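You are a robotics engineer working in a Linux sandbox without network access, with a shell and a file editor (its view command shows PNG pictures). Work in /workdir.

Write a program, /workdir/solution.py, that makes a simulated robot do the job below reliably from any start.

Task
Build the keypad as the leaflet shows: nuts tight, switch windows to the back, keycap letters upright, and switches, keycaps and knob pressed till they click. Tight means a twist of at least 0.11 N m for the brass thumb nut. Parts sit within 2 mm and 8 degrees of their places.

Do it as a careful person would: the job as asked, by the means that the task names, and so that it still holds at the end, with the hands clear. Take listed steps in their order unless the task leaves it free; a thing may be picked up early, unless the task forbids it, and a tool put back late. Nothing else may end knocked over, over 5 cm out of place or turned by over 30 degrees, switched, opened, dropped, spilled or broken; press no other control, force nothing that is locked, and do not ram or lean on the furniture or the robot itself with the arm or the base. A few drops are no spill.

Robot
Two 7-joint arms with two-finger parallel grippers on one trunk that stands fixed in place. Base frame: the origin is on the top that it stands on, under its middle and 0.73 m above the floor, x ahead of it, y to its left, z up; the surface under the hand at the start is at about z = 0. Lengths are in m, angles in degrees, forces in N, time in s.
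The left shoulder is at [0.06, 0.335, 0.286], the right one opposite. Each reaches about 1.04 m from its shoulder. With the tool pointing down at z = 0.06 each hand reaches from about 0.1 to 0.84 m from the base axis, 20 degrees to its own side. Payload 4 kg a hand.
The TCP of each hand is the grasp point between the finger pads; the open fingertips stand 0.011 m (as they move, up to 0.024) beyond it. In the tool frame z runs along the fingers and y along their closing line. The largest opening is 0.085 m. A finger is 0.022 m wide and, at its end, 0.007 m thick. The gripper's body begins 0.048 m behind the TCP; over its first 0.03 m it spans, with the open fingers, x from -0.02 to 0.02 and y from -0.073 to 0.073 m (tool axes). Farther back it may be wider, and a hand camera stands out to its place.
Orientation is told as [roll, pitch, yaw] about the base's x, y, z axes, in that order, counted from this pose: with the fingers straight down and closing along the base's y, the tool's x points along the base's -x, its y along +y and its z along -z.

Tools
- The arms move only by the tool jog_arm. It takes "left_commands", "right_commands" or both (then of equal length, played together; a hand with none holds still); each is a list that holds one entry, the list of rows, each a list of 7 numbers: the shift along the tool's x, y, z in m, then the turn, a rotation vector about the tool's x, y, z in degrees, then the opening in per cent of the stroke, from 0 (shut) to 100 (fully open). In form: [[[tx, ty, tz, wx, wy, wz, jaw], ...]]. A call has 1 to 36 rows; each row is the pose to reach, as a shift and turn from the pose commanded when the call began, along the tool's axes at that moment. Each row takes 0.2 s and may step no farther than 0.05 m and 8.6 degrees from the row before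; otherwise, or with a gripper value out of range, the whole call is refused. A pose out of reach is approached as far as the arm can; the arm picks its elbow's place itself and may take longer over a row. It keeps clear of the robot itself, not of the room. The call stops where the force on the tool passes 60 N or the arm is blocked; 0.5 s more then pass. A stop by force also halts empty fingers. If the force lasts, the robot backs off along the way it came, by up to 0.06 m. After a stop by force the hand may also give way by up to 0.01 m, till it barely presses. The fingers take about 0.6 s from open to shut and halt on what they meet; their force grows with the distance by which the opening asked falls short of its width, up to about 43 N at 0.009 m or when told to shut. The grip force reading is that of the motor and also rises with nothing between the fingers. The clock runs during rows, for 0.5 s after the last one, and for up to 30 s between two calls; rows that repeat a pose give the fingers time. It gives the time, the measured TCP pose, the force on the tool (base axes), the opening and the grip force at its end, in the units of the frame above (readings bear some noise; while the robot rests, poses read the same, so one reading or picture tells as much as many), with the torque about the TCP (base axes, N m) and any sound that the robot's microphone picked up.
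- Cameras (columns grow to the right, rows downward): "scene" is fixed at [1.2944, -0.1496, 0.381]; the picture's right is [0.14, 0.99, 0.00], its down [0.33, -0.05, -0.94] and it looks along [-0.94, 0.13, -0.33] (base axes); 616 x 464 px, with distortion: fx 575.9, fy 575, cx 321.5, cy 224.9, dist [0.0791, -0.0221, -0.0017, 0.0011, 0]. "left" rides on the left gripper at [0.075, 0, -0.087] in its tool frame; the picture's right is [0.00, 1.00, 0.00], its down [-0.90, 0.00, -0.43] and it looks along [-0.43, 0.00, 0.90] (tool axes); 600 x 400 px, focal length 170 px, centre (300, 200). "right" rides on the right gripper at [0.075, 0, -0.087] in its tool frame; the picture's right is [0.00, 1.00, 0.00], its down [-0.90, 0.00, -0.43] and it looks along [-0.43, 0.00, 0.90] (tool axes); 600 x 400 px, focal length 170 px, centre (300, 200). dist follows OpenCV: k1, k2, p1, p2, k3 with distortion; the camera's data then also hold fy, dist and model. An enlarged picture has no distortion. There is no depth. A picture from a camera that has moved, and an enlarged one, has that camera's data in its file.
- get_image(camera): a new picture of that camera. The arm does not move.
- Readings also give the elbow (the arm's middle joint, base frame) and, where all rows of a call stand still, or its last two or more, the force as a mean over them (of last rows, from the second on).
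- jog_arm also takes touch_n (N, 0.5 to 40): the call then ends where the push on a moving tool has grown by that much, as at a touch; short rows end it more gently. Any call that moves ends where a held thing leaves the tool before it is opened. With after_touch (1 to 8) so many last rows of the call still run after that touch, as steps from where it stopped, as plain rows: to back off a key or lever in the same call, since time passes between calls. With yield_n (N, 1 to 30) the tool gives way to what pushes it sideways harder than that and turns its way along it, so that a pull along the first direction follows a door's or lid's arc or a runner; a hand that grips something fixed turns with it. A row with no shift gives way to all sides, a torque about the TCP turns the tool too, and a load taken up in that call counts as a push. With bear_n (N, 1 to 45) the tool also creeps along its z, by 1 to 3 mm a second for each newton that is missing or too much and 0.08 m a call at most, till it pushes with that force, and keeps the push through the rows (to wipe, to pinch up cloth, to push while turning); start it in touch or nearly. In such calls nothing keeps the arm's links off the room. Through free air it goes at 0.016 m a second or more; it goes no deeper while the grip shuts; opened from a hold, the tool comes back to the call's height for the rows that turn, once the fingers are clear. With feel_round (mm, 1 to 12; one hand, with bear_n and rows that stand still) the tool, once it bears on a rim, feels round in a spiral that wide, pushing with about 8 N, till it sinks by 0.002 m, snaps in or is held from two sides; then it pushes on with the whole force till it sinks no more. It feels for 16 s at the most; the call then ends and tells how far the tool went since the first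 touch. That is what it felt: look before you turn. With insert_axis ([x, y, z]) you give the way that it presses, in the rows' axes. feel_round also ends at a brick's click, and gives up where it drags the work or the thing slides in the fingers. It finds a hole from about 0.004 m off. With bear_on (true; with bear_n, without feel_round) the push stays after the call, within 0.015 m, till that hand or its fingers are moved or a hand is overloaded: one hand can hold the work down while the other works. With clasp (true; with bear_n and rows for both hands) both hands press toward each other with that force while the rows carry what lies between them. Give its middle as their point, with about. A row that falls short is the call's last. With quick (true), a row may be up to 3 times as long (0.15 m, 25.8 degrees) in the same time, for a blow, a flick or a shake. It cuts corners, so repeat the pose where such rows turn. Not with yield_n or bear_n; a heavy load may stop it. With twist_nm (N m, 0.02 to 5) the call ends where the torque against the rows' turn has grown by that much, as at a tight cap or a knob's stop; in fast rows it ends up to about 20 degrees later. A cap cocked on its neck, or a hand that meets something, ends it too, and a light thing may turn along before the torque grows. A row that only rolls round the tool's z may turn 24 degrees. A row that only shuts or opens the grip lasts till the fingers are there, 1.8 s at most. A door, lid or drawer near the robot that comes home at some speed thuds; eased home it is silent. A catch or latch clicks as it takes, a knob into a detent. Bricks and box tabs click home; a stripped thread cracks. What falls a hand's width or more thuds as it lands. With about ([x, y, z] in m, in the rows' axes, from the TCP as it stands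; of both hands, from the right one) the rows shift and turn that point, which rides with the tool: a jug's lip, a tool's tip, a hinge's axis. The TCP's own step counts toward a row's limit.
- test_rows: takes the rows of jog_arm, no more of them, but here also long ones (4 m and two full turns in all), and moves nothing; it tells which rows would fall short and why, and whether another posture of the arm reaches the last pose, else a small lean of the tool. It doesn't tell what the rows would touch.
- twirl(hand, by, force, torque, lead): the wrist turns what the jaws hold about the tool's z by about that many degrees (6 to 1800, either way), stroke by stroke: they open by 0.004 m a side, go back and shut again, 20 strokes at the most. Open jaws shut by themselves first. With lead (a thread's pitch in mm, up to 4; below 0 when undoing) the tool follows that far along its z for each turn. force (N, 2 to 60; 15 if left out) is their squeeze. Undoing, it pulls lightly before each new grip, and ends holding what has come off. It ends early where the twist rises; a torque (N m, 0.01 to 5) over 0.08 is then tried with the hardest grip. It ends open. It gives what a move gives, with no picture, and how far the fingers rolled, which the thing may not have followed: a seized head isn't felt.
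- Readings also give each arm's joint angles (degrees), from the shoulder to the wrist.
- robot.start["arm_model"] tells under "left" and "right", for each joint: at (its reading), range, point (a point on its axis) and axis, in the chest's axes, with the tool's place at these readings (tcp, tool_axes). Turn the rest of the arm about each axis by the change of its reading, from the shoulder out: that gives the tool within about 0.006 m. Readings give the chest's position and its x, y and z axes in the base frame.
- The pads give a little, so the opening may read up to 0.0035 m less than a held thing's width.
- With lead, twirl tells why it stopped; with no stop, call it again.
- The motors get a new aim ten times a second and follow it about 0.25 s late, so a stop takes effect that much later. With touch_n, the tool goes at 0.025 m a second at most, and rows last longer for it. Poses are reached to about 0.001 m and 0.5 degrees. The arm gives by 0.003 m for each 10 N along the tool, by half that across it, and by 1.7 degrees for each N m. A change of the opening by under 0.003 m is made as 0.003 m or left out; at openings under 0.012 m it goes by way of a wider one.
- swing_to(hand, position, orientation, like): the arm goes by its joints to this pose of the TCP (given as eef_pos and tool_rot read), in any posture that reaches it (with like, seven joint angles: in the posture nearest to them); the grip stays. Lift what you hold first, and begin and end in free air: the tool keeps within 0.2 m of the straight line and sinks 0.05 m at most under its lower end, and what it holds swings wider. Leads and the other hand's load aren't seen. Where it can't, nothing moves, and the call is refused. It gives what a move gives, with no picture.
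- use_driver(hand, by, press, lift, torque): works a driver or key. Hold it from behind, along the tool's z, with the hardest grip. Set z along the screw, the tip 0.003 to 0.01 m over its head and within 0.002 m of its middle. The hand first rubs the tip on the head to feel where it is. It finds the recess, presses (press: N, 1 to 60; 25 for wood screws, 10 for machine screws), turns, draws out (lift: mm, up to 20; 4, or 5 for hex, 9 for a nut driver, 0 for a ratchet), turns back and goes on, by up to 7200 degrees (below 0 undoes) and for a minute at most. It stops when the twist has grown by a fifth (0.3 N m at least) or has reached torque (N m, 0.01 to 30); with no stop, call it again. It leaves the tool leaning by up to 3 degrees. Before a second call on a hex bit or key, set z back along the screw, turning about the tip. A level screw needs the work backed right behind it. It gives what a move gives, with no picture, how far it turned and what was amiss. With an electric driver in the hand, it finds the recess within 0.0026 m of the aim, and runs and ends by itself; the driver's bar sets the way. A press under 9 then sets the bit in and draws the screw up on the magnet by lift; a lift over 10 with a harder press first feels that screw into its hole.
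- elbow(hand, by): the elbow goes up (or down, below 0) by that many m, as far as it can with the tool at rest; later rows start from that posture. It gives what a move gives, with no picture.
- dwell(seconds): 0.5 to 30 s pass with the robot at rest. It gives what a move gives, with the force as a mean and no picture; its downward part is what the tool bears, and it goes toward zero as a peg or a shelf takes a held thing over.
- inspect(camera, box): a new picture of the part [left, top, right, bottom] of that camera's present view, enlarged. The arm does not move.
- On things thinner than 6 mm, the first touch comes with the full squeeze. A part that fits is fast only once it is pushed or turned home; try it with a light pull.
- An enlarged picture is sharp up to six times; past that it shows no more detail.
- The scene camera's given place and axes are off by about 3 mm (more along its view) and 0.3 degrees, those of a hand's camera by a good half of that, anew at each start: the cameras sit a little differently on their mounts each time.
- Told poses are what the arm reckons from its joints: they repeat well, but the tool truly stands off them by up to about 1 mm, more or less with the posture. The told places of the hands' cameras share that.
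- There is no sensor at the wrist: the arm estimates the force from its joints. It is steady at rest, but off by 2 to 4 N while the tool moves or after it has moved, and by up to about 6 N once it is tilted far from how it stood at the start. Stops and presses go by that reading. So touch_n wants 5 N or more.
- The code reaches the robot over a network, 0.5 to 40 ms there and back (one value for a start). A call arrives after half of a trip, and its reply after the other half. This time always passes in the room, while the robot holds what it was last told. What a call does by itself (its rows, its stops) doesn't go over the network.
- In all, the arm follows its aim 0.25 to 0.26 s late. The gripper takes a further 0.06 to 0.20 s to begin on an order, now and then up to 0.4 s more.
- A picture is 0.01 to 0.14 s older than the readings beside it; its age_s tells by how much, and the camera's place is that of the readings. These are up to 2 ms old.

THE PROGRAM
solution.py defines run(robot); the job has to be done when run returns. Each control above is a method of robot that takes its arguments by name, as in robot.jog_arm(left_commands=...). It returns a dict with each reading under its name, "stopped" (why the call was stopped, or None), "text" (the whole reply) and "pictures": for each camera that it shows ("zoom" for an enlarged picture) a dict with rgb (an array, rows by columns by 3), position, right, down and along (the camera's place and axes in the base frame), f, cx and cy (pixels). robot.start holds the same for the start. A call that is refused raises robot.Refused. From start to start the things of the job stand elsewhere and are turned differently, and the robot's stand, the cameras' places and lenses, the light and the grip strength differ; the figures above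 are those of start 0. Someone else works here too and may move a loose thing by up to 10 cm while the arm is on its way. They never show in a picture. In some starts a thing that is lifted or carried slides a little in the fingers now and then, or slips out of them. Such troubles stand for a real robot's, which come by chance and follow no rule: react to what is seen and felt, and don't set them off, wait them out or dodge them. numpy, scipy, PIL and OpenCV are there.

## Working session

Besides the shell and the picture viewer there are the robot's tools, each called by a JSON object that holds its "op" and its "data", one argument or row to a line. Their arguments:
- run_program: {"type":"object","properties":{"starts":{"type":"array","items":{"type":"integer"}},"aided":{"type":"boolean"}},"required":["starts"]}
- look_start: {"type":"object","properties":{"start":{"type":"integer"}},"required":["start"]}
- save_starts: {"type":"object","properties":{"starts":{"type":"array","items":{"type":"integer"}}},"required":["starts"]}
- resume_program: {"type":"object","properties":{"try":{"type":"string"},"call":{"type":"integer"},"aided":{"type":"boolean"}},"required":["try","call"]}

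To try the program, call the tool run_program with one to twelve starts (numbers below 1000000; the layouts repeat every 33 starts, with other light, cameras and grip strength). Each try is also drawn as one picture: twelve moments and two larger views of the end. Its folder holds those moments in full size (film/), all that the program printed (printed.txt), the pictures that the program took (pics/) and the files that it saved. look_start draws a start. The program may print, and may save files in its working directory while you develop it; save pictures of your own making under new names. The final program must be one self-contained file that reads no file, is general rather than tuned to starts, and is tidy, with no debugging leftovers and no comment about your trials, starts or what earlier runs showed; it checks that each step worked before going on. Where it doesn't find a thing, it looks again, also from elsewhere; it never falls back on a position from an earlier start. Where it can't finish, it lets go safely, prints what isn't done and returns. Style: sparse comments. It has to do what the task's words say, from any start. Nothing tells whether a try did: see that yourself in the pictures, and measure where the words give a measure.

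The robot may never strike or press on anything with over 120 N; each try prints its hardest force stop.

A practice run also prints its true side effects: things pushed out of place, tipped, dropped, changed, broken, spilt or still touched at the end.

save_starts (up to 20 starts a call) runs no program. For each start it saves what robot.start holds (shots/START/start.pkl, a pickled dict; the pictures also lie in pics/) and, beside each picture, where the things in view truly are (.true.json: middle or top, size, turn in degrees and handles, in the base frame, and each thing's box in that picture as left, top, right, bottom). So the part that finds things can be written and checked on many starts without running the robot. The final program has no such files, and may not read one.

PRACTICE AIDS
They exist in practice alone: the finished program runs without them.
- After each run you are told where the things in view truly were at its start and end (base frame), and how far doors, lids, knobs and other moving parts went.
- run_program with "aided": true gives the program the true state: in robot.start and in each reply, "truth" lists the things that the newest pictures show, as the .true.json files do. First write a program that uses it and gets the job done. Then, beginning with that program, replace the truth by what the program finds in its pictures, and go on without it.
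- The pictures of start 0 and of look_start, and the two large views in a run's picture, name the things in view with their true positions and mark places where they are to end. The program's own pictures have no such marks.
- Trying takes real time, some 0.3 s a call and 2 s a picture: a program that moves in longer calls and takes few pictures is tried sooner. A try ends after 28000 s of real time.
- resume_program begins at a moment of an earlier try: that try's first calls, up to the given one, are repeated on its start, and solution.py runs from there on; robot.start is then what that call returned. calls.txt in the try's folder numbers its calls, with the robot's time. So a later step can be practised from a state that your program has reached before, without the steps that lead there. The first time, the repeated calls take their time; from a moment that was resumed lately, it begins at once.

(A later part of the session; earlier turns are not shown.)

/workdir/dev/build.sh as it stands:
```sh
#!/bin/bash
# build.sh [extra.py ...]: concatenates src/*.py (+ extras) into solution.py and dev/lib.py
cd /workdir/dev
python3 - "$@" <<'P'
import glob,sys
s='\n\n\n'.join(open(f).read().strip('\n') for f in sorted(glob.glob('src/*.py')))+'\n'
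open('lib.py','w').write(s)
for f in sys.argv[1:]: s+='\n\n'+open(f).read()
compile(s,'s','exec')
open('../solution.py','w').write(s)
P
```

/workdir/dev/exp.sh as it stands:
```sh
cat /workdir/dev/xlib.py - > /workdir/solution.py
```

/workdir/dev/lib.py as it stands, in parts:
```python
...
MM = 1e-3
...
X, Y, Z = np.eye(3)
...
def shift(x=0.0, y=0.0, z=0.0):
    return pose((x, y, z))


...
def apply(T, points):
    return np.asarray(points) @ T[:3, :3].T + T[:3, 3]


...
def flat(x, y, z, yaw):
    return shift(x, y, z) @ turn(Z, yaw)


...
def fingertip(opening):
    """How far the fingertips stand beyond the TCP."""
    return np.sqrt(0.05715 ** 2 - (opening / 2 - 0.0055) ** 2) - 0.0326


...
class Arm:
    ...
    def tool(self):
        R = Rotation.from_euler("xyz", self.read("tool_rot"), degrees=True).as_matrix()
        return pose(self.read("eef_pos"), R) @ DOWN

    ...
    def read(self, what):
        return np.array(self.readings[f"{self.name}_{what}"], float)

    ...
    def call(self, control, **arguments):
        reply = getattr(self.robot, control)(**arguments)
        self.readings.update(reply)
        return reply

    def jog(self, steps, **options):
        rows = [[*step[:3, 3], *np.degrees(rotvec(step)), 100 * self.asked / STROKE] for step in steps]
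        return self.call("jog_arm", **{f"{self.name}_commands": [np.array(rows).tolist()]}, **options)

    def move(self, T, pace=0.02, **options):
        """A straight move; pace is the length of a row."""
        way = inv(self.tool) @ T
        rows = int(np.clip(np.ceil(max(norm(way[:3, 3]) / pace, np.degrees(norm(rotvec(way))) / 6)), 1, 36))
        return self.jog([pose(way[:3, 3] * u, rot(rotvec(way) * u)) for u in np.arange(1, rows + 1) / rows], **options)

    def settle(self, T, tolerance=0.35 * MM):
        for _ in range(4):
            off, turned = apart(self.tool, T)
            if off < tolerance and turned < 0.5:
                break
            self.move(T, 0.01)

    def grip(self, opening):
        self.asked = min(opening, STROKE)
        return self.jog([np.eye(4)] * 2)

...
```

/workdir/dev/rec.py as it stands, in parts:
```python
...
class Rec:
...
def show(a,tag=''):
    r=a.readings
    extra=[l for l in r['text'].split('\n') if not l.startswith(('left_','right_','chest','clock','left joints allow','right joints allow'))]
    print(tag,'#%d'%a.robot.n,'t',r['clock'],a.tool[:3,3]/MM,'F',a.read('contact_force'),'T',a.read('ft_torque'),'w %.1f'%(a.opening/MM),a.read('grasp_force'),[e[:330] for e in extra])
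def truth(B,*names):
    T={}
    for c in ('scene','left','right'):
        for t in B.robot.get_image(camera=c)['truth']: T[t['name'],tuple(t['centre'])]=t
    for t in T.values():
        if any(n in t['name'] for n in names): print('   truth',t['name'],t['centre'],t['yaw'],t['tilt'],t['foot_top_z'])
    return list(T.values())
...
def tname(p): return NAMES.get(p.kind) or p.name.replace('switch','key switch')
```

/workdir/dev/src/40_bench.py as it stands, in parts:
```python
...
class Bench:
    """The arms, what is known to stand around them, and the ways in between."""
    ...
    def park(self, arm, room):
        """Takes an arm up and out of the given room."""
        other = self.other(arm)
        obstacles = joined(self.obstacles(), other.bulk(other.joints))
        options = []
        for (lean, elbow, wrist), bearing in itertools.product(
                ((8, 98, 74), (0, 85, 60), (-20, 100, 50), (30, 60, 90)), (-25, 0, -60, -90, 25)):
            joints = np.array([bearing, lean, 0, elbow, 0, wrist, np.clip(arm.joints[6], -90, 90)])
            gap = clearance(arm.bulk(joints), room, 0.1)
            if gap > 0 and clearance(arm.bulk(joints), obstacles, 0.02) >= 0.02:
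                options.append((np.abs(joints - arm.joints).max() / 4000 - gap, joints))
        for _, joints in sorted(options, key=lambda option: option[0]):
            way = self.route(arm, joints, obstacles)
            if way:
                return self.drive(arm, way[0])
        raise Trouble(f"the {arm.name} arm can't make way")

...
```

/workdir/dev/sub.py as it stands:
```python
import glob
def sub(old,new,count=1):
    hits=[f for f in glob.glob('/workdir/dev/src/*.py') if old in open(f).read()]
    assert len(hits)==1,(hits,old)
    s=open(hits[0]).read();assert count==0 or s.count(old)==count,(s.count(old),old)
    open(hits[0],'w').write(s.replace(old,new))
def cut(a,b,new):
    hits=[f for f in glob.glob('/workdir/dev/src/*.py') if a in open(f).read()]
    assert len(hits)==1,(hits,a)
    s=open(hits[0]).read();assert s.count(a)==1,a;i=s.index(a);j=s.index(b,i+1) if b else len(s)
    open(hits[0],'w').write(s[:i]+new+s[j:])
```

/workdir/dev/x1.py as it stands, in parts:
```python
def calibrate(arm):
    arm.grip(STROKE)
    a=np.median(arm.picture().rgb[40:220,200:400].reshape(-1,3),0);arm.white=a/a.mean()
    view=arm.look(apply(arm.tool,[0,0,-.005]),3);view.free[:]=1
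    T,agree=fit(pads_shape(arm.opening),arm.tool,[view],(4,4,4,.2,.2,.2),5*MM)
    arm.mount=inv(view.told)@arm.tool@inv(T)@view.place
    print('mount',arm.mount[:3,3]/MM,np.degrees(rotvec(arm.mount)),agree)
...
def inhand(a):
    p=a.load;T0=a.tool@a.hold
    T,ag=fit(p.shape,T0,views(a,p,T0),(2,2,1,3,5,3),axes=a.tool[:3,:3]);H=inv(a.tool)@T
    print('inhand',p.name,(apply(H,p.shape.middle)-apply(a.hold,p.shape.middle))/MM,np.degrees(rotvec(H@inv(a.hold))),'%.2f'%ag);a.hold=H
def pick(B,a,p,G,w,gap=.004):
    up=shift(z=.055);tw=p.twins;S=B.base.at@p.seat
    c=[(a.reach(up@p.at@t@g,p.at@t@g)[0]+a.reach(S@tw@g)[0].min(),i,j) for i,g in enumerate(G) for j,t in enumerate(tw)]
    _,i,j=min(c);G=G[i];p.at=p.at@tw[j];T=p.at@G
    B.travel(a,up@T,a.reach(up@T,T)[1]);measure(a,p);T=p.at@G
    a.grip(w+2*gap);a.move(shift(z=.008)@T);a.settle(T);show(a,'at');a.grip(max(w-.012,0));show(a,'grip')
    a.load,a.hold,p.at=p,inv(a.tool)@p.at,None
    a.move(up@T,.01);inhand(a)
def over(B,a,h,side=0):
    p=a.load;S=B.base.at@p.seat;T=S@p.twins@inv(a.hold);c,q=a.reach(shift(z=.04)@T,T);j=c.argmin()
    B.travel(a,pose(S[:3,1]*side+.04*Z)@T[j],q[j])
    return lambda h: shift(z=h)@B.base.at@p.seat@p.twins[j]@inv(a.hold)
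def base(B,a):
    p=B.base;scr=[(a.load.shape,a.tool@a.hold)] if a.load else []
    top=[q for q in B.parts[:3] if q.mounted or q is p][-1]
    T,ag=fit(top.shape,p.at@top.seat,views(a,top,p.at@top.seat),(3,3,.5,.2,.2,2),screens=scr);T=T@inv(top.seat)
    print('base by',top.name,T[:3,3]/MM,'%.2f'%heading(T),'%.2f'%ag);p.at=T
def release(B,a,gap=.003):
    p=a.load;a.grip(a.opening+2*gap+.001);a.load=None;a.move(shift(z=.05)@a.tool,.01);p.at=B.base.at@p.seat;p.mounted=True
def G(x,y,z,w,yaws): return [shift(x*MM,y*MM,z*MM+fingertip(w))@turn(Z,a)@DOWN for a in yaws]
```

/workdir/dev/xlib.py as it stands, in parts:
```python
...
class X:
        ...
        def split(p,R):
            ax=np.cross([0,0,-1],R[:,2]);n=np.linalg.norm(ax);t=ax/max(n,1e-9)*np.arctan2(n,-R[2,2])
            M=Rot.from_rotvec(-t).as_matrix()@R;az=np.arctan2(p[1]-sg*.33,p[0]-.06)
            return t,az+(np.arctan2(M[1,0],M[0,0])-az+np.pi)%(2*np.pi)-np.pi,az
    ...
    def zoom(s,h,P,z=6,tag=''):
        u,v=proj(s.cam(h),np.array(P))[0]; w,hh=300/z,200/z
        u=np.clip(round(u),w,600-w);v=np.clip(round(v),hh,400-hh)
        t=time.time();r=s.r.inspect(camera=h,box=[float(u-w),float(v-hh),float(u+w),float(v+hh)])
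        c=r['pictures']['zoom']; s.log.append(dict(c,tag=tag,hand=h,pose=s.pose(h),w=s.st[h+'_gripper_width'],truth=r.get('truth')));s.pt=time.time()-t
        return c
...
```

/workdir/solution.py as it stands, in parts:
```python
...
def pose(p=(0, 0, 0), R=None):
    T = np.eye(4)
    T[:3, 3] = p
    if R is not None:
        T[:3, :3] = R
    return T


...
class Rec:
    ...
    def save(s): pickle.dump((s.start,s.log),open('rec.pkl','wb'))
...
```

{"op": "run_program", "data": {
  "starts": [31],
  "aided": true
}}

```text
start 31: the program ran to its end; ended at 280 s after 137 calls; force stops 0; side effects: none; picture: runs/014_start31/film.png
truly, at the start (base frame, m): keypad base middle [0.357, -0.041, 0.016], turned -170.0 degrees; keypad circuit board middle [0.172, 0.272, 0.01], turned 72.0 degrees; switch plate middle [0.392, 0.159, 0.019], turned -94.0 degrees; brass thumb nut middle [0.487, 0.298, 0.006], turned -175.0 degrees; brass thumb nut middle [0.214, -0.048, 0.006], turned -96.0 degrees; yellow key switch middle [0.163, -0.217, 0.009], turned 161.0 degrees; red key switch middle [0.414, -0.422, 0.009], turned -49.0 degrees; green key switch middle [0.287, -0.477, 0.009], turned -108.0 degrees; blue key switch middle [0.145, -0.03, 0.009], turned 50.0 degrees; purple key switch middle [0.375, 0.029, 0.009], turned -77.0 degrees; yellow keycap middle [0.435, -0.178, 0.005], turned 103.0 degrees; red keycap middle [0.413, -0.302, 0.005], turned -47.0 degrees; green keycap middle [0.395, -0.121, 0.005], turned -89.0 degrees; blue keycap middle [0.215, -0.267, 0.005], turned -97.0 degrees; purple keycap middle [0.447, -0.113, 0.005], turned 168.0 degrees; volume knob middle [0.293, 0.315, 0.008], turned -105.0 degrees
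truly, at the end (base frame, m): keypad base middle [0.353, -0.043, 0.016], turned -171.0 degrees; keypad circuit board middle [0.353, -0.043, 0.024], turned -171.0 degrees; switch plate middle [0.353, -0.043, 0.018], turned -171.0 degrees; brass thumb nut middle [0.487, 0.298, 0.006], turned -175.0 degrees; brass thumb nut middle [0.277, -0.063, 0.027], turned 100.0 degrees; yellow key switch middle [0.163, -0.217, 0.009], turned 161.0 degrees; red key switch middle [0.414, -0.422, 0.009], turned -49.0 degrees; green key switch middle [0.287, -0.477, 0.009], turned -108.0 degrees; blue key switch middle [0.145, -0.03, 0.009], turned 50.0 degrees; purple key switch middle [0.375, 0.029, 0.009], turned -77.0 degrees; red keycap middle [0.413, -0.302, 0.005], turned -47.0 degrees; green keycap middle [0.395, -0.121, 0.005], turned -89.0 degrees; blue keycap middle [0.215, -0.267, 0.005], turned -97.0 degrees; purple keycap middle [0.447, -0.113, 0.005], turned 168.0 degrees; volume knob middle [0.293, 0.315, 0.008], turned -105.0 degrees; black parts block middle [0.305, -0.3, 0.007], turned -90.0 degrees
ypad base [0.357, -0.041, 0.016] -170.0 0 [0.0, 0.031]
   truth switch plate [0.357, -0.041, 0.018] -170.0 0 [0.016, 0.021]
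base by plate [357.11 -40.44   0.26] -170.00 0.97
meas right nut [213.37 -47.42  -0.06] -95.92 d [-0.63  0.58 -0.06] 0.72
at #107 t 83.2 [212.9 -46.8  26.2] F [ 0.4 -0.6 -0.6] T [0.04 0.05 0.09] w 23.9 0.0 []
grip #108 t 84.3 [212.9 -46.8  26.1] F [ 0.3 -0.5 -0.4] T [0.03 0.04 0.09] w 15.1 30.9 []
inhand right nut [-1.1  -0.94  0.1 ] [ 0.09 -3.13 -0.05] 0.66
base by plate [357.25 -40.51   0.38] -170.01 0.97
inhand right nut [-0.48 -0.23  0.73] [ 0.13  0.55 -0.09] 1.00
down #120 t 99.1 [281.9 -63.1  51.2] F [1.2 1.1 0.7] T [-0.26  0.17  0.19] w 15.1 31.4 ["stopped in row 7 (right hand): the force on the tool changed by as much as was asked; the commanded pose now lies on the row's line, as far along as the tool got"]
[0.08 0.27 3.22]
   truth keypad base [0.357, -0.041, 0.016] -170.0 0 [0.0, 0.031]
   truth brass thumb nut [0.487, 0.298, 0.006] -175.0 0 [0.0, 0.012]
   truth brass thumb nut [0.282, -0.063, 0.031] 115.0 0 [0.025, 0.037]
twirl #124 t 159.0 [280.3 -62.7  50.8] F [-1.3  1.1 -0.2] T [-0.25 -0.04 -0.13] w 24.5 0.1 ['fingers rolled: 830.0', 'strokes: 6']
clock: 159.0
left_eef_pos: [0.061, 0.855, 0.3411]
 None [  87.8   40.5   53.   125.5  -51.6   40.3 -173.6]
   truth keypad base [0.356, -0.042, 0.016] -170.0 0 [0.0, 0.031]
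   truth brass thumb nut [0.487, 0.298, 0.006] -175.0 0 [0.0, 0.012]
   truth brass thumb nut [0.28, -0.063, 0.03] 5.0 0 [0.024, 0.036]
twirl #128 t 228.5 [278.7 -62.4  49.8] F [0.2 1.2 0.4] T [-0.32  0.05  0.07] w 24.5 0.2 ['fingers rolled: 900.0', 'strokes: 6']
clock: 228.5
left_eef_pos: [0.061, 0.855, 0.3411]
 None [  86.9   40.5   52.7  125.6  -52.7   40.8 -172.2]
   truth keypad base [0.354, -0.041, 0.016] -171.0 0 [0.0, 0.031]
   truth brass thumb nut [0.487, 0.298, 0.006] -175.0 0 [0.0, 0.012]
   truth brass thumb nut [0.279, -0.062, 0.028] -175.0 0 [0.022, 0.034]
twirl #132 t 277.7 [277.8 -62.8  49.6] F [0.5 1.2 0.7] T [-0.21  0.09  0.04] w 23.9 0.1 ['fingers rolled: 425.0', 'strokes: 5', 'stopped: the twist at the wrist rose to the torque asked for']
clock: 277.7
left_eef_pos: [0.0609, 0.855, 0.3411] the twist at the wrist rose to the torque asked for [ 58.5  31.5  10.9 124.2 -13.1  26.4 -56.8]
   truth keypad base [0.353, -0.043, 0.016] -171.0 0 [0.0, 0.031]
   truth brass thumb nut [0.487, 0.298, 0.006] -175.0 0 [0.0, 0.012]
   truth brass thumb nut [0.277, -0.063, 0.027] 100.0 0 [0.021, 0.033]
```

```bash
cd /workdir; head -c -1900 runs/014_start31/printed.txt | cut -c1-260
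```

```text
mount [-0.51  0.5  -0.66] [ 0.02 -0.01 -0.05] 0.8888888888888888
mount [0.38 2.1  4.91] [-0.01 -0.01 -0.02] 0.9185185185185185
meas base [356.39 -40.4   -0.45] -169.61 d [-0.61  0.6  -0.45] 0.71
meas board [172.03 272.74   0.01] 72.50 d [0.03 0.74 0.01] 0.92
at #25 t 23.7 [158.  229.1  27.8] F [ 0.4  2.  -1.1] T [-0.16  0.05  0.25] w 20.0 0.1 []
grip #26 t 24.9 [158.1 228.6  27.4] F [-0.1  1.9 -1.3] T [-0.26  0.01  0.3 ] w 12.1 31.0 []
inhand board [0.09 0.09 0.16] [ 0.12  0.06 -0.14] 0.87
base by base [356.62 -41.17  -0.29] -169.79 0.78
inhand board [-0.11 -0.36 -0.11] [-0.4  -0.04 -0.04] 0.87
over #42 t 38.5 [402.  -33.5  60.6] F [-0.1  2.  -2.4] T [-0.33  0.03  0.11] w 12.1 30.9 []
[-0.1  -0.69  0.4 ]
down #43 t 41.5 [402.7 -32.8  41.4] F [-1.4 -0.5  7.3] T [-0.27  0.01  0.15] w 12.1 30.8 []
[0.6  0.01 0.2 ]
inhand board [ 0.19 -0.11 -0.46] [-0.27  0.14 -0.07] 0.73
   truth keypad base [0.357, -0.041, 0.016] -170.0 0 [0.0, 0.031]
   truth keypad circuit board [0.357, -0.041, 0.024] -170.0 0 [0.014, 0.034]
   truth keypad base [0.357, -0.041, 0.016] -170.0 0 [0.0, 0.031]
   truth keypad circuit board [0.357, -0.041, 0.024] -170.0 0 [0.014, 0.034]
base by board [356.94 -40.83   0.39] -169.87 0.78
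meas plate [391.74 159.68  16.27] -94.05 d [-0.26  0.68  0.27] 1.00
at #67 t 55.6 [391.6 160.6  38.8] F [-1.   0.7 -2. ] T [-0.07 -0.25  0.04] w 60.5 0.2 []
grip #68 t 56.9 [391.2 160.1  38.9] F [-0.5  1.  -1.6] T [-0.12 -0.12  0.06] w 52.0 31.2 []
inhand plate [ 0.15 -1.15  0.17] [-0.09  0.07  0.16] 0.79
base by board [357.16 -39.95   0.37] -169.81 0.51
inhand plate [-0.09 -0.3  -0.21] [-0.07 -0.12 -0.07] 0.87
over #84 t 68.3 [357.3 -40.6  54.4] F [-0.2  2.8 -1.1] T [-0.51 -0.04  0.08] w 52.0 30.5 []
[-0.36  0.24 -1.55]
down #85 t 70.8 [357.7 -40.9  38.4] F [-1.8  1.4  5.3] T [-0.4  -0.16  0.12] w 52.0 30.9 []
[ 0.04 -0.06 -0.15]
inhand plate [-0.01  0.41  0.23] [ 0.22 -0.11 -0.03] 0.95
   truth keypad base [0.357, -0.041, 0.016] -170.0 0 [0.0, 0.031]
   truth switch plate [0.357, -0.041, 0.018] -170.0 0 [0.015, 0.021]
   truth keypad base [0.357, -0.041, 0.016] -170.0 0 [0.0, 0.031]
   truth switch plate [0.357, -0.041, 0.018] -170.0 0 [0.016, 0.021]
base by plate [357.11 -40.44   0.26] -170.00 0.97
meas right nut [213.37 -47.42  -0.06] -95.92 d [-0.63  0.58 -0.06] 0.72
at #107 t 83.2 [212.9 -46.8  26.2] F [ 0.4 -0.6 -0.6] T [0.04 0.05 0.09] w 23.9 0.0 []
grip #108 t 84.3 [212.9 -46.8  26.1] F [ 0.3 -0.5 -0.4] T [0.03 0.04 0.09] w 15.1 30.9 []
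inhand right nut [-1.1  -0.94  0.1 ] [ 0.09 -3.13 -0.05] 0.66
base by plate [357.25 -40.51   0.38] -170.01 0.97
inhand right nut [-0.48 -0.23  0.73] [ 0.13  0.55 -0.09] 1.00
dow
```

```bash
cd /workdir/dev; sed -n '118,128p' ../runs/014_start31/calls.txt | tr '\n' ';'; bash exp.sh <<'E'
def tr(x,*names):
    r=x.r.get_image(camera='right')
    print('    ',[(t['name'][-4:],t['centre'],t['yaw']) for t in r['truth'] if any(n in t['name'] for n in names) and t['centre'][1]<.1])
def run(robot):
    print('arm_model' in robot.start, list(robot.start.get('pictures',{})))
    try: print(len(open('/workdir/dev/sub.py').read()))
    except Exception as e: print(e)
    x=X(robot);h='right'
    def roll(a,dz=0,step=22,hold=0,**k):
        n=int(np.ceil(abs(a)/step));return x.call('jog_arm',right_commands=[[[0,0,dz*u,0,0,a*u,x.jaw[h]] for u in list(np.arange(1,n+1)/n)+[1]*hold]],**k)
    def sh(t): r=x.st;print(t,r['clock'],r['right_eef_pos'],r['right_tool_rot'][2],'F',r['right_contact_force'],'Tz',r['right_ft_torque'][2],np.round(r['right_joint angles']),r['stopped'] or '')
    roll(0.1);sh('s')
    for k in range(2):
        roll(-170);sh('back');x.grip(h,0,2);sh('grip')
        roll(170,.00038,step=12,hold=2);sh('turn');tr(x,'nut','base');x.grip(h,.024,2)
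    roll(-170);x.grip(h,0,2);sh('grip')
    for i in range(14): roll(12,step=4,hold=3);sh('turn');tr(x,'nut','base')
    x.show(h)
E
```

```text
118 96.3 s jog_arm;119 97.0 s jog_arm;120 99.1 s jog_arm;121 99.1 s get_image;122 99.1 s get_image;123 99.1 s get_image;124 159.0 s twirl;125 159.0 s get_image;126 159.0 s get_image;127 159.0 s get_image;128 228.5 s twirl;
```

{"op": "resume_program", "data": {
  "try": "014_start31",
  "call": 128,
  "aided": true
}}

```text
start 31: the program ran to its end; ended at 275 s after 41 calls; force stops 0; side effects: kp nut is still touched; picture: runs/015_start31/film.png
truly, at the start (base frame, m): keypad base middle [0.357, -0.041, 0.016], turned -170.0 degrees; keypad circuit board middle [0.172, 0.272, 0.01], turned 72.0 degrees; switch plate middle [0.392, 0.159, 0.019], turned -94.0 degrees; brass thumb nut middle [0.487, 0.298, 0.006], turned -175.0 degrees; brass thumb nut middle [0.214, -0.048, 0.006], turned -96.0 degrees; yellow key switch middle [0.163, -0.217, 0.009], turned 161.0 degrees; red key switch middle [0.414, -0.422, 0.009], turned -49.0 degrees; green key switch middle [0.287, -0.477, 0.009], turned -108.0 degrees; blue key switch middle [0.145, -0.03, 0.009], turned 50.0 degrees; purple key switch middle [0.375, 0.029, 0.009], turned -77.0 degrees; yellow keycap middle [0.435, -0.178, 0.005], turned 103.0 degrees; red keycap middle [0.413, -0.302, 0.005], turned -47.0 degrees; green keycap middle [0.395, -0.121, 0.005], turned -89.0 degrees; blue keycap middle [0.215, -0.267, 0.005], turned -97.0 degrees; purple keycap middle [0.447, -0.113, 0.005], turned 168.0 degrees; volume knob middle [0.293, 0.315, 0.008], turned -105.0 degrees
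truly, at the end (base frame, m): keypad base middle [0.345, -0.103, 0.016], turned 142.0 degrees; keypad circuit board middle [0.345, -0.103, 0.024], turned 142.0 degrees; switch plate middle [0.346, -0.103, 0.018], turned 142.0 degrees; brass thumb nut middle [0.487, 0.298, 0.006], turned -175.0 degrees; brass thumb nut middle [0.279, -0.062, 0.027], turned 49.0 degrees; yellow key switch middle [0.163, -0.217, 0.009], turned 161.0 degrees; red key switch middle [0.414, -0.422, 0.009], turned -49.0 degrees; green key switch middle [0.287, -0.477, 0.009], turned -108.0 degrees; blue key switch middle [0.145, -0.03, 0.009], turned 50.0 degrees; purple key switch middle [0.375, 0.029, 0.009], turned -77.0 degrees; yellow keycap middle [0.435, -0.178, 0.005], turned 103.0 degrees; red keycap middle [0.413, -0.302, 0.005], turned -47.0 degrees; green keycap middle [0.368, -0.167, 0.005], turned -128.0 degrees; blue keycap middle [0.215, -0.267, 0.005], turned -97.0 degrees; purple keycap middle [0.451, -0.13, 0.005], turned -143.0 degrees; volume knob middle [0.293, 0.315, 0.008], turned -105.0 degrees
 -1.7, -0.7] Tz 0.01 [ 55.  31.   6. 124.  -8.  25. -84.] 
     [('base', [0.353, -0.042, 0.016], -171.0), (' nut', [0.278, -0.063, 0.027], 169.0)]
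turn 257.8 [0.2784, -0.0624, 0.0491] 126.3 F [-2.5, -0.3, 0.1] Tz -0.09 [ 57.  31.   9. 125. -12.  25. -92.] 
     [('base', [0.353, -0.042, 0.016], -171.0), (' nut', [0.278, -0.062, 0.027], 157.0)]
turn 259.6 [0.2782, -0.0623, 0.0491] 114.7 F [-0.3, 1.3, -0.3] Tz 0.02 [  60.   32.   13.  125.  -15.   26. -100.] 
     [('base', [0.353, -0.042, 0.016], -171.0), (' nut', [0.278, -0.062, 0.027], 146.0)]
turn 261.3 [0.2782, -0.0623, 0.049] 102.7 F [-2.0, -2.2, 0.6] Tz -0.05 [  61.   32.   14.  125.  -18.   26. -110.] 
     [('base', [0.353, -0.042, 0.016], -171.0), (' nut', [0.278, -0.062, 0.027], 134.0)]
turn 263.0 [0.2781, -0.0621, 0.049] 90.7 F [-0.7, -0.2, -1.4] Tz 0.05 [  64.   32.   18.  125.  -22.   26. -118.] 
     [('base', [0.353, -0.042, 0.016], -171.0), (' nut', [0.278, -0.062, 0.027], 123.0)]
turn 264.7 [0.2781, -0.0621, 0.049] 78.5 F [-0.2, -0.8, 0.7] Tz 0.1 [  66.   32.   21.  125.  -26.   27. -126.] 
     [('base', [0.353, -0.042, 0.016], -171.0), (' nut', [0.278, -0.062, 0.027], 113.0)]
turn 266.4 [0.2782, -0.0619, 0.049] 66.7 F [-2.4, 1.5, -0.6] Tz 0.12 [  69.   33.   25.  125.  -29.   28. -135.] 
     [('base', [0.354, -0.042, 0.016], -171.0), (' nut', [0.278, -0.062, 0.027], 104.0)]
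turn 268.1 [0.2787, -0.0618, 0.049] 54.6 F [-1.0, 0.3, -0.2] Tz 0.35 [  71.   33.   28.  125.  -32.   29. -143.] 
     [('base', [0.355, -0.045, 0.016], -173.0), (' nut', [0.279, -0.062, 0.027], 95.0)]
turn 269.8 [0.2784, -0.0618, 0.049] 42.6 F [0.7, 1.9, -0.9] Tz 0.09 [  73.   34.   32.  125.  -36.   30. -152.] 
     [('base', [0.357, -0.059, 0.016], 176.0), (' nut', [0.278, -0.062, 0.027], 84.0)]
turn 271.6 [0.2781, -0.0616, 0.049] 30.8 F [-2.8, 2.1, 0.6] Tz 0.23 [  76.   35.   35.  126.  -39.   31. -160.] 
     [('base', [0.356, -0.073, 0.016], 165.0), (' nut', [0.278, -0.062, 0.027], 73.0)]
turn 273.3 [0.279, -0.0621, 0.0488] 18.7 F [1.4, 1.6, -0.3] Tz 0.05 [  82.   37.   44.  126.  -46.   36. -165.] 
     [('base', [0.353, -0.089, 0.016], 154.0), (' nut', [0.279, -0.062, 0.027], 61.0)]
turn 275.0 [0.2786, -0.0618, 0.0488] 6.7 F [-2.4, 3.5, -0.1] Tz 0.32 [  87.   40.   52.  126.  -53.   40. -170.] 
     [('base', [0.345, -0.103, 0.016], 142.0), (' nut', [0.279, -0.062, 0.027], 49.0)]
 t 275.0 p [0.2786, -0.0618, 0.0488] [-0.1, 0.6, 6.7] F [-2.4, 3.5, -0.1] T [-0.16, -0.05, 0.32] w 0.0157 30.9 | None [] dt 3.0 []
```

```bash
cd /workdir; head -c -1900 runs/015_*/printed.txt | cut -c1-260
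```

```text
True []
561
s 229.2 [0.2789, -0.0627, 0.0499] 4.5 F [0.2, 1.0, 0.3] Tz 0.04 [  88.   41.   54.  126.  -54.   42. -171.] 
back 231.9 [0.279, -0.0623, 0.0501] 174.6 F [0.1, 0.8, -1.4] Tz -0.08 [ 47.  32.  -4. 124.   4.  25. -60.] 
grip 233.0 [0.2793, -0.0622, 0.0501] 174.6 F [0.7, 0.8, -1.5] Tz -0.07 [ 47.  32.  -4. 124.   4.  25. -60.] 
turn 236.9 [0.2786, -0.0625, 0.0496] 4.5 F [-1.2, 0.9, -0.5] Tz 0.09 [  87.   41.   53.  126.  -53.   41. -172.] 
     [('base', [0.354, -0.042, 0.016], -170.0), (' nut', [0.278, -0.062, 0.027], 14.0)]
back 240.7 [0.2789, -0.0617, 0.0496] 174.7 F [-0.5, 0.5, 1.2] Tz -0.01 [ 47.  32.  -5. 124.   6.  25. -62.] 
grip 242.0 [0.2788, -0.0618, 0.0495] 174.7 F [-0.2, 0.2, 0.9] Tz -0.01 [ 47.  32.  -4. 124.   6.  25. -62.] 
turn 245.9 [0.2784, -0.0621, 0.0492] 4.4 F [-1.2, 0.1, -0.7] Tz -0.13 [  88.   41.   54.  126.  -53.   42. -172.] 
     [('base', [0.353, -0.042, 0.016], -171.0), (' nut', [0.278, -0.062, 0.027], -156.0)]
grip 251.0 [0.2784, -0.0622, 0.0492] 174.4 F [-1.3, 0.3, -0.4] Tz 0.05 [ 48.  32.  -4. 124.   5.  25. -61.] 
turn 252.7 [0.2784, -0.0623, 0.0492] 162.3 F [-0.6, 0.6, 0.7] Tz -0.1 [ 50.  31.  -1. 124.   0.  25. -68.] 
     [('base', [0.353, -0.042, 0.016], -171.0), (' nut', [0.278, -0.063, 0.027], -168.0)]
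turn 254.4 [0.2784, -0.0625, 0.0492] 150.6 F [-0.1, 0.2, 0.0] Tz 0.03 [ 52.  31.   2. 124.  -4.  25. -76.] 
     [('base', [0.353, -0.042, 0.016], -171.0), (' nut', [0.278, -0.063, 0.027], -180.0)]
turn 256.1 [0.2784, -0.0624, 0.0491] 138.4 F [-2.5, -1.7, -0.7] Tz 0.01 [ 55.  31.   6. 124.  -8.  25. -84.] 
     [('base', [0.353, -0.042, 0.016], -171.0), (' nut', [0.278, -0.063, 0.027], 169.0)]
turn 257.8 [0.2784, -0.0624, 0.0491] 126.3 F [-2.5, -0.3, 0.1] Tz -0.09 [ 57.  31.   9. 125. -12.  25. -92.] 
     [('base', [0.353, -0.042, 0.016], -171.0), (' nut', [0.278, -0.062, 0.027], 157.0)]
turn 259.6 [0.2782, -0.0623, 0.0491] 114.7 F [-0.3, 1.3, -0.3] Tz 0.02 [  60.   32.   13.  125.  -15.   26. -100.] 
     [('base', [0.353, -0.042, 0.016], -171.0), (' nut', [0.278, -0.062, 0.027], 146.0)]
turn 261.3 [0.2782, -0.0623, 0.049] 102.7 F [-2.
```

```bash
cd /workdir/dev; bash exp.sh <<'E'
def tr(x):
    r=x.r.get_image(camera='right')
    y=[t['yaw'] for t in r['truth'] if any(n in t['name'] for n in('nut','base')) and t['centre'][1]<.1];return y[0],(y[1]-y[0])%360
def run(robot):
    x=X(robot);h='right'
    def roll(a,dz=0,step=22,hold=0,**k):
        n=int(np.ceil(abs(a)/step));return x.call('jog_arm',right_commands=[[[0,0,dz*u,0,0,a*u,x.jaw[h]] for u in list(np.arange(1,n+1)/n)+[1]*hold]],**k)
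    def sh(t):
        r=x.st;e=[l[:90] for l in r['text'].split('\n') if not l.startswith(('left','right','chest','clock'))]
        print(t,r['clock'],np.array(r['right_eef_pos'])*1e3,r['right_tool_rot'][2],'F',r['right_contact_force'],'Tz',r['right_ft_torque'][2],r['right_joint angles'][6],tr(x),e)
    roll(-280)
    for k,(tw,st) in enumerate(((.05,8),(.08,16),(.08,6),(.1,4),(.15,2))):
        y=x.st['right_tool_rot'][2]
        x.grip(h,0,2)
        roll(160 if k<3 else 40,.00036 if k<3 else 0,step=st,twist_nm=tw);sh('turn');x.grip(h,.024,2)
        roll(-((y-x.st['right_tool_rot'][2])%360))
    x.grip(h,0,2)
    for i in range(12): roll(6,step=2,hold=3,bear_n=35);sh('bear')
E
```

```text
(no output)
```

{"op": "resume_program", "data": {
  "try": "014_start31",
  "call": 128,
  "aided": true
}}

```text
start 31: the program ran to its end; ended at 283 s after 51 calls; force stops 0; side effects: kp plate is still touched; kp nut is still touched; picture: runs/016_start31/film.png
truly, at the start (base frame, m): keypad base middle [0.357, -0.041, 0.016], turned -170.0 degrees; keypad circuit board middle [0.172, 0.272, 0.01], turned 72.0 degrees; switch plate middle [0.392, 0.159, 0.019], turned -94.0 degrees; brass thumb nut middle [0.487, 0.298, 0.006], turned -175.0 degrees; brass thumb nut middle [0.214, -0.048, 0.006], turned -96.0 degrees; yellow key switch middle [0.163, -0.217, 0.009], turned 161.0 degrees; red key switch middle [0.414, -0.422, 0.009], turned -49.0 degrees; green key switch middle [0.287, -0.477, 0.009], turned -108.0 degrees; blue key switch middle [0.145, -0.03, 0.009], turned 50.0 degrees; purple key switch middle [0.375, 0.029, 0.009], turned -77.0 degrees; yellow keycap middle [0.435, -0.178, 0.005], turned 103.0 degrees; red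 keycap middle [0.413, -0.302, 0.005], turned -47.0 degrees; green keycap middle [0.395, -0.121, 0.005], turned -89.0 degrees; blue keycap middle [0.215, -0.267, 0.005], turned -97.0 degrees; purple keycap middle [0.447, -0.113, 0.005], turned 168.0 degrees; volume knob middle [0.293, 0.315, 0.008], turned -105.0 degrees
truly, at the end (base frame, m): keypad base middle [0.353, -0.041, 0.016], turned -171.0 degrees; keypad circuit board middle [0.353, -0.041, 0.024], turned -171.0 degrees; switch plate middle [0.353, -0.041, 0.018], turned -171.0 degrees; brass thumb nut middle [0.487, 0.298, 0.006], turned -175.0 degrees; brass thumb nut middle [0.278, -0.062, 0.027], turned -21.0 degrees; yellow key switch middle [0.163, -0.217, 0.009], turned 161.0 degrees; red key switch middle [0.414, -0.422, 0.009], turned -49.0 degrees; green key switch middle [0.287, -0.477, 0.009], turned -108.0 degrees; blue key switch middle [0.145, -0.03, 0.009], turned 50.0 degrees; purple key switch middle [0.375, 0.029, 0.009], turned -77.0 degrees; yellow keycap middle [0.435, -0.178, 0.005], turned 103.0 degrees; red keycap middle [0.413, -0.302, 0.005], turned -47.0 degrees; green keycap middle [0.395, -0.121, 0.005], turned -89.0 degrees; blue keycap middle [0.215, -0.267, 0.005], turned -97.0 degrees; purple keycap middle [0.447, -0.113, 0.005], turned 168.0 degrees; volume knob middle [0.293, 0.315, 0.008], turned -105.0 degrees
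turn 234.6 [278.8 -62.5  49.4] -81.6 F [-1.5, 1.6, 1.0] Tz 0.01 14.4 (-171.0, 350.0) ['stopped in row 3 (right hand): the torque grew by the amount asked; the commanded pose is ']
turn 239.5 [278.2 -62.5  49. ] -141.6 F [0.1, 2.0, 0.5] Tz -0.02 -26.7 (-171.0, 283.0) ['stopped in row 6 (right hand): the torque grew by the amount asked; the commanded pose is ']
turn 244.4 [278.2 -62.9  48.5] -91.4 F [1.0, 1.5, -0.8] Tz 0.08 8.3 (-171.0, 267.0) ['stopped in row 4 (right hand): the torque grew by the amount asked; the commanded pose is ']
turn 249.8 [277.8 -62.6  48.6] -92.9 F [-1.1, 1.0, -0.7] Tz 0.0 7.2 (-171.0, 250.0) ['stopped in row 6 (right hand): the torque grew by the amount asked; the commanded pose is ']
turn 259.2 [277.7 -62.8  48.6] -103.7 F [-0.4, 0.8, -0.7] Tz 0.08 -0.2 (-171.0, 221.0) ['stopped in row 15 (right hand): the torque grew by the amount asked; the commanded pose is']
bear 264.0 [277.6 -62.1  44.9] -80.3 F [-4.0, -6.5, 35.9] Tz 0.2 15.1 (-171.0, 216.0) []
bear 265.8 [277.5 -62.   44.9] -86.2 F [-4.5, -5.5, 33.3] Tz 0.25 10.9 (-171.0, 210.0) []
bear 267.5 [277.6 -61.9  44.9] -92.4 F [-4.2, -6.0, 35.0] Tz 0.29 6.9 (-171.0, 204.0) []
bear 269.2 [277.6 -61.9  44.9] -98.2 F [-2.5, -5.9, 36.0] Tz 0.37 2.9 (-171.0, 198.0) []
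bear 270.9 [277.7 -61.8  44.9] -104.0 F [-4.3, -3.6, 36.3] Tz 0.23 -0.9 (-171.0, 192.0) []
bear 272.6 [277.7 -61.8  44.9] -110.2 F [-4.2, -4.0, 36.0] Tz 0.12 -5.1 (-171.0, 186.0) []
bear 274.3 [277.8 -61.7  44.9] -116.0 F [-4.9, -4.8, 35.0] Tz 0.15 -8.8 (-171.0, 180.0) []
bear 276.1 [277.8 -61.7  44.9] -122.0 F [-3.9, -3.6, 34.3] Tz 0.13 -12.8 (-171.0, 174.0) []
bear 277.8 [277.8 -61.6  44.9] -128.2 F [-5.4, -4.8, 37.0] Tz 0.21 -16.9 (-171.0, 168.0) []
bear 279.5 [277.9 -61.6  44.9] -134.2 F [-2.9, -3.4, 35.1] Tz 0.24 -20.6 (-171.0, 162.0) []
bear 281.2 [277.9 -61.5  44.8] -140.4 F [-4.0, -4.6, 35.1] Tz 0.23 -24.7 (-171.0, 156.0) []
bear 282.9 [278.  -61.5  44.8] -146.1 F [-4.8, -4.6, 34.5] Tz 0.2 -28.3 (-171.0, 150.0) []
```

```bash
cd /workdir; head -c -1900 runs/016_*/printed.txt | cut -c1-260
```

```text
turn 234.6 [278.8 -62.5  49.4] -81.6 F [-1.5, 1.6, 1.0] Tz 0.01 14.4 (-171.0, 350.0) ['stop
```

```bash
cd /workdir/dev; python3 - <<'E'
s=open('../solution.py').read()
i=s.index('    roll(-280)')
s=s[:i]+'''    roll(-330,.002)
    for k in range(2):
        x.grip(h,0,2);roll(180,step=12,bear_n=10);sh('turn');x.grip(h,.022,2);roll(-180,x.st['right_eef_pos'][2]-.0505)
    x.grip(h,0,2);roll(50,step=12,bear_n=10);sh('turn')
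    for i in range(9): roll(12,step=6,hold=2,bear_n=10);sh('bear');x.zoom(h,np.array(x.st['right_eef_pos'])-[0,0,.02])
    x.grip(h,.022,2);roll(-150,x.st['right_eef_pos'][2]-.0505);x.grip(h,0,2)
    roll(90,step=12,bear_n=16);sh('long')
    x.grip(h,.022,2);roll(-90,x.st['right_eef_pos'][2]-.0505);x.grip(h,.0135,2);print(x.st['right_grasp_force'])
    roll(90,step=12,bear_n=10);sh('light')
    x.save()
'''
open('../solution.py','w').write(s)
E
```

```text
(no output)
```

{"op": "resume_program", "data": {
  "try": "014_start31",
  "call": 128,
  "aided": true
}}

```text
start 31: the program ran to its end; ended at 286 s after 51 calls; force stops 0; side effects: kp plate is still touched; kp nut is still touched; picture: runs/017_start31/film.png
truly, at the start (base frame, m): keypad base middle [0.357, -0.041, 0.016], turned -170.0 degrees; keypad circuit board middle [0.172, 0.272, 0.01], turned 72.0 degrees; switch plate middle [0.392, 0.159, 0.019], turned -94.0 degrees; brass thumb nut middle [0.487, 0.298, 0.006], turned -175.0 degrees; brass thumb nut middle [0.214, -0.048, 0.006], turned -96.0 degrees; yellow key switch middle [0.163, -0.217, 0.009], turned 161.0 degrees; red key switch middle [0.414, -0.422, 0.009], turned -49.0 degrees; green key switch middle [0.287, -0.477, 0.009], turned -108.0 degrees; blue key switch middle [0.145, -0.03, 0.009], turned 50.0 degrees; purple key switch middle [0.375, 0.029, 0.009], turned -77.0 degrees; yellow keycap middle [0.435, -0.178, 0.005], turned 103.0 degrees; red keycap middle [0.413, -0.302, 0.005], turned -47.0 degrees; green keycap middle [0.395, -0.121, 0.005], turned -89.0 degrees; blue keycap middle [0.215, -0.267, 0.005], turned -97.0 degrees; purple keycap middle [0.447, -0.113, 0.005], turned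 168.0 degrees; volume knob middle [0.293, 0.315, 0.008], turned -105.0 degrees
truly, at the end (base frame, m): keypad base middle [0.354, -0.042, 0.016], turned -171.0 degrees; keypad circuit board middle [0.354, -0.042, 0.024], turned -171.0 degrees; switch plate middle [0.354, -0.041, 0.018], turned -171.0 degrees; brass thumb nut middle [0.487, 0.298, 0.006], turned -175.0 degrees; brass thumb nut middle [0.278, -0.062, 0.027], turned 89.0 degrees; yellow key switch middle [0.163, -0.217, 0.009], turned 161.0 degrees; red key switch middle [0.414, -0.422, 0.009], turned -49.0 degrees; green key switch middle [0.287, -0.477, 0.009], turned -108.0 degrees; blue key switch middle [0.145, -0.03, 0.009], turned 50.0 degrees; purple key switch middle [0.375, 0.029, 0.009], turned -77.0 degrees; yellow keycap middle [0.435, -0.178, 0.005], turned 103.0 degrees; red keycap middle [0.413, -0.302, 0.005], turned -47.0 degrees; green keycap middle [0.395, -0.121, 0.005], turned -89.0 degrees; blue keycap middle [0.215, -0.267, 0.005], turned -97.0 degrees; purple keycap middle [0.447, -0.113, 0.005], turned 168.0 degrees; volume knob middle [0.293, 0.315, 0.008], turned -105.0 degrees
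turn 239.4 [278.9 -61.7  47.1] 154.7 F [-1.3, -1.4, 9.1] Tz 0.0 -87.4 (-171.0, 180.0) []
turn 250.2 [279.3 -62.2  45.6] 154.7 F [-2.0, -1.8, 10.4] Tz 0.07 -101.8 (-171.0, 2.0) []
turn 257.7 [278.5 -62.3  46.1] -75.1 F [-0.9, -1.9, 9.2] Tz 0.12 -14.8 (-170.0, 311.0) []
bear 259.0 [278.6 -62.2  46. ] -87.3 F [0.3, -1.7, 10.6] Tz 0.14 -25.6 (-170.0, 299.0) []
bear 260.4 [278.6 -62.2  46. ] -99.5 F [-0.8, -1.8, 9.8] Tz 0.07 -36.9 (-170.0, 287.0) []
bear 261.7 [278.8 -61.9  45.8] -111.2 F [-0.8, -1.7, 10.0] Tz 0.16 -47.0 (-170.0, 277.0) []
bear 263.0 [279.  -61.7  45.5] -122.9 F [-1.2, -2.6, 8.5] Tz 0.38 -57.6 (-170.0, 269.0) []
bear 264.4 [279.5 -61.5  44.8] -135.3 F [0.2, -1.8, 12.2] Tz 0.3 -68.8 (-170.0, 267.0) []
bear 265.7 [280.2 -61.2  44.7] -147.4 F [-0.4, -0.1, 8.1] Tz 0.05 -79.1 (-170.0, 267.0) []
bear 267.0 [280.2 -61.5  44.7] -158.9 F [1.9, -1.4, 9.0] Tz 0.19 -88.9 (-170.0, 267.0) []
bear 268.4 [279.6 -62.   45. ] -170.7 F [1.5, -1.5, 9.5] Tz 0.12 -98.6 (-171.0, 266.0) []
bear 269.7 [279.5 -62.2  45. ] 176.9 F [1.9, -1.8, 9.8] Tz -0.03 -108.8 (-171.0, 266.0) []
long 278.1 [280.  -59.6  44.9] -123.0 F [2.2, 2.0, 15.6] Tz 0.04 -58.9 (-171.0, 263.0) []
18.3
light 285.8 [280.4 -58.9  45. ] -123.1 F [2.2, 3.3, 10.0] Tz -0.09 -60.9 (-171.0, 260.0) []
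```

```bash
cd /workdir/dev; python3 - <<'E'
s=open('../solution.py').read()
i=s.index('    roll(-330')
s=s[:i]+'''    roll(-330,0)
    def back(a):
        p,R=x.pose(h);d=R.T@(np.array([.2785,-.0622,.0505])-p);n=int(np.ceil(a/22))
        x.call('jog_arm',right_commands=[[[*(d*u),0,0,-a*u,x.jaw[h]] for u in np.arange(1,n+1)/n]])
    for a,st in ((120,20),)*5+((40,10),(30,5),(40,20),(120,20),(20,5),(20,5)):
        z=x.grip(h,0,2)['right_eef_pos'][2];roll(a,step=st,bear_n=10);t=x.st['right_ft_torque'][2];z1=x.st['right_eef_pos'][2]
        x.grip(h,.022,2);t2=x.st['right_ft_torque'][2];print(a,st,x.st['clock'],'dT %.2f'%(t-t2),'z %.1f %.1f'%(z*1e3,z1*1e3),tr(x));back(a)
'''
open('../solution.py','w').write(s)
E
```

```text
(no output)
```

{"op": "resume_program", "data": {
  "try": "014_start31",
  "call": 128,
  "aided": true
}}

```text
start 31: the program crashed; ended at 282 s after 31 calls; force stops 0; side effects: none; picture: runs/018_start31/film.png
truly, at the start (base frame, m): keypad base middle [0.357, -0.041, 0.016], turned -170.0 degrees; keypad circuit board middle [0.172, 0.272, 0.01], turned 72.0 degrees; switch plate middle [0.392, 0.159, 0.019], turned -94.0 degrees; brass thumb nut middle [0.487, 0.298, 0.006], turned -175.0 degrees; brass thumb nut middle [0.214, -0.048, 0.006], turned -96.0 degrees; yellow key switch middle [0.163, -0.217, 0.009], turned 161.0 degrees; red key switch middle [0.414, -0.422, 0.009], turned -49.0 degrees; green key switch middle [0.287, -0.477, 0.009], turned -108.0 degrees; blue key switch middle [0.145, -0.03, 0.009], turned 50.0 degrees; purple key switch middle [0.375, 0.029, 0.009], turned -77.0 degrees; yellow keycap middle [0.435, -0.178, 0.005], turned 103.0 degrees; red keycap middle [0.413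, -0.302, 0.005], turned -47.0 degrees; green keycap middle [0.395, -0.121, 0.005], turned -89.0 degrees; blue keycap middle [0.215, -0.267, 0.005], turned -97.0 degrees; purple keycap middle [0.447, -0.113, 0.005], turned 168.0 degrees; volume knob middle [0.293, 0.315, 0.008], turned -105.0 degrees
truly, at the end (base frame, m): keypad base middle [0.352, -0.061, 0.016], turned 176.0 degrees; keypad circuit board middle [0.352, -0.061, 0.024], turned 176.0 degrees; switch plate middle [0.352, -0.061, 0.018], turned 176.0 degrees; brass thumb nut middle [0.487, 0.298, 0.006], turned -175.0 degrees; brass thumb nut middle [0.274, -0.064, 0.027], turned 74.0 degrees; yellow key switch middle [0.163, -0.217, 0.009], turned 161.0 degrees; red key switch middle [0.414, -0.422, 0.009], turned -49.0 degrees; green key switch middle [0.287, -0.477, 0.009], turned -108.0 degrees; blue key switch middle [0.145, -0.03, 0.009], turned 50.0 degrees; purple key switch middle [0.375, 0.029, 0.009], turned -77.0 degrees; yellow keycap middle [0.435, -0.178, 0.005], turned 103.0 degrees; green keycap middle [0.395, -0.121, 0.005], turned -89.0 degrees; blue keycap middle [0.215, -0.267, 0.005], turned -97.0 degrees; purple keycap middle [0.447, -0.113, 0.005], turned 168.0 degrees; volume knob middle [0.293, 0.315, 0.008], turned -105.0 degrees; black parts block middle [0.305, -0.3, 0.007], turned -90.0 degrees
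120 20 239.4 dT 0.03 z 49.6 48.8 (-170.0, 238.0)
120 20 247.8 dT -0.01 z 46.7 46.1 (-170.0, 120.0)
120 20 256.9 dT -0.02 z 46.5 46.1 (-170.0, 358.0)
120 20 265.6 dT 0.26 z 45.6 44.8 (176.0, 264.0)
120 20 274.8 dT 0.16 z 46.6 45.1 (175.0, 256.0)
40 10 281.7 dT 0.08 z 46.2 45.1 (176.0, 258.0)
Traceback (most recent call last):
  File "solution.py", line 77, in run
    x.grip(h,.022,2);t2=x.st['right_ft_torque'][2];print(a,st,x.st['clock'],'dT %.2f'%(t-t2),'z %.1f %.1f'%(z*1e3,z1*1e3),tr(x));back(a)
                                                                                                                                 ~~~~^^^
  File "solution.py", line 74, in back
    x.call('jog_arm',right_commands=[[[*(d*u),0,0,-a*u,x.jaw[h]] for u in np.arange(1,n+1)/n]])
    ~~~~~~^^^^^^^^^^^^^^^^^^^^^^^^^^^^^^^^^^^^^^^^^^^^^^^^^^^^^^^^^^^^^^^^^^^^^^^^^^^^^^^^^^^^^
  File "solution.py", line 14, in call
    t=time.time(); r=getattr(s.r,name)(**k); s.dt=time.time()-t
                     ~~~~~~~~~~~~~~~~~^^^^^
Refused: row 1 steps farther than a row can; nothing moved
```

```bash
cd /workdir/dev
sed -i 's/(30, 60, 90))/(28, 45, 102))/' src/40_bench.py
cat > /tmp/x.py <<'E'
def run(robot):
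    B=Bench(Rec(robot));a=B.arms[1];P={p.name:p for p in B.parts}
    try:
        a.move(shift(z=.2)@a.tool);calibrate(a)
        for n,x,y,yaw in (('base',353,-43,-171),('yellow switch',163,-217,161),('green switch',287,-477,-108),('red switch',414,-422,-49),('yellow keycap',435,-178,103),('green keycap',395,-121,-89),('knob',293,315,0)): P[n].at=flat(x*MM,y*MM,0,yaw)
        for n in ('board','plate'): P[n].mounted=True
        def one(n,z,w,yaws,F):
            p=P[n];print('==',n);pick(B,a,p,G(0,0,z,w,yaws),w);at=over(B,a,.04);base(B,a);inhand(a)
            a.move(at(.02));a.settle(at(.012));show(a,'over');print((a.tool-at(.012))[:3,3]/MM)
            a.move(at(-.008),.002,touch_n=6);show(a,'touch');print((a.tool-at(0))[:3,3]/MM);inhand(a);truth(B,tname(p))
            for f in F: a.jog([np.eye(4)]*4,bear_n=f);show(a,'bear%d'%f)
            truth(B,tname(p));a.move(shift(z=.0003*F[-1])@a.tool,.003);show(a,'ease');release(B,a);truth(B,tname(p))
            top=p.shape.corners[:,2].max();T=pose(apply(p.at,[0,0,top+fingertip(0)]),a.tool[:3,:3])
            a.grip(0);a.move(shift(z=.012)@T);a.move(shift(z=-.008)@T,.003,touch_n=6);show(a,'top');print((a.tool-T)[:3,3]/MM)
            for f in (10,25,45): a.jog([np.eye(4)]*4,bear_n=f);show(a,'bear%d'%f)
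            truth(B,tname(p));a.move(shift(z=.06)@T,.01);truth(B,tname(p))
        one('green switch',8.2,.0156,(0,180),(8,))
        one('yellow switch',8.2,.0156,(0,180),(10,20,30,40))
        one('green keycap',1,.0175,(0,180),(4,))
        one('yellow keycap',1,.0175,(0,180),(10,20,30))
        one('knob',3,.0208,(0,),(10,20))
    except Exception: print(traceback.format_exc()[-600:])
    B.robot.save();print('.'*1990)
E
bash build.sh rec.py x1.py /tmp/x.py
```

```text
(no output)
```

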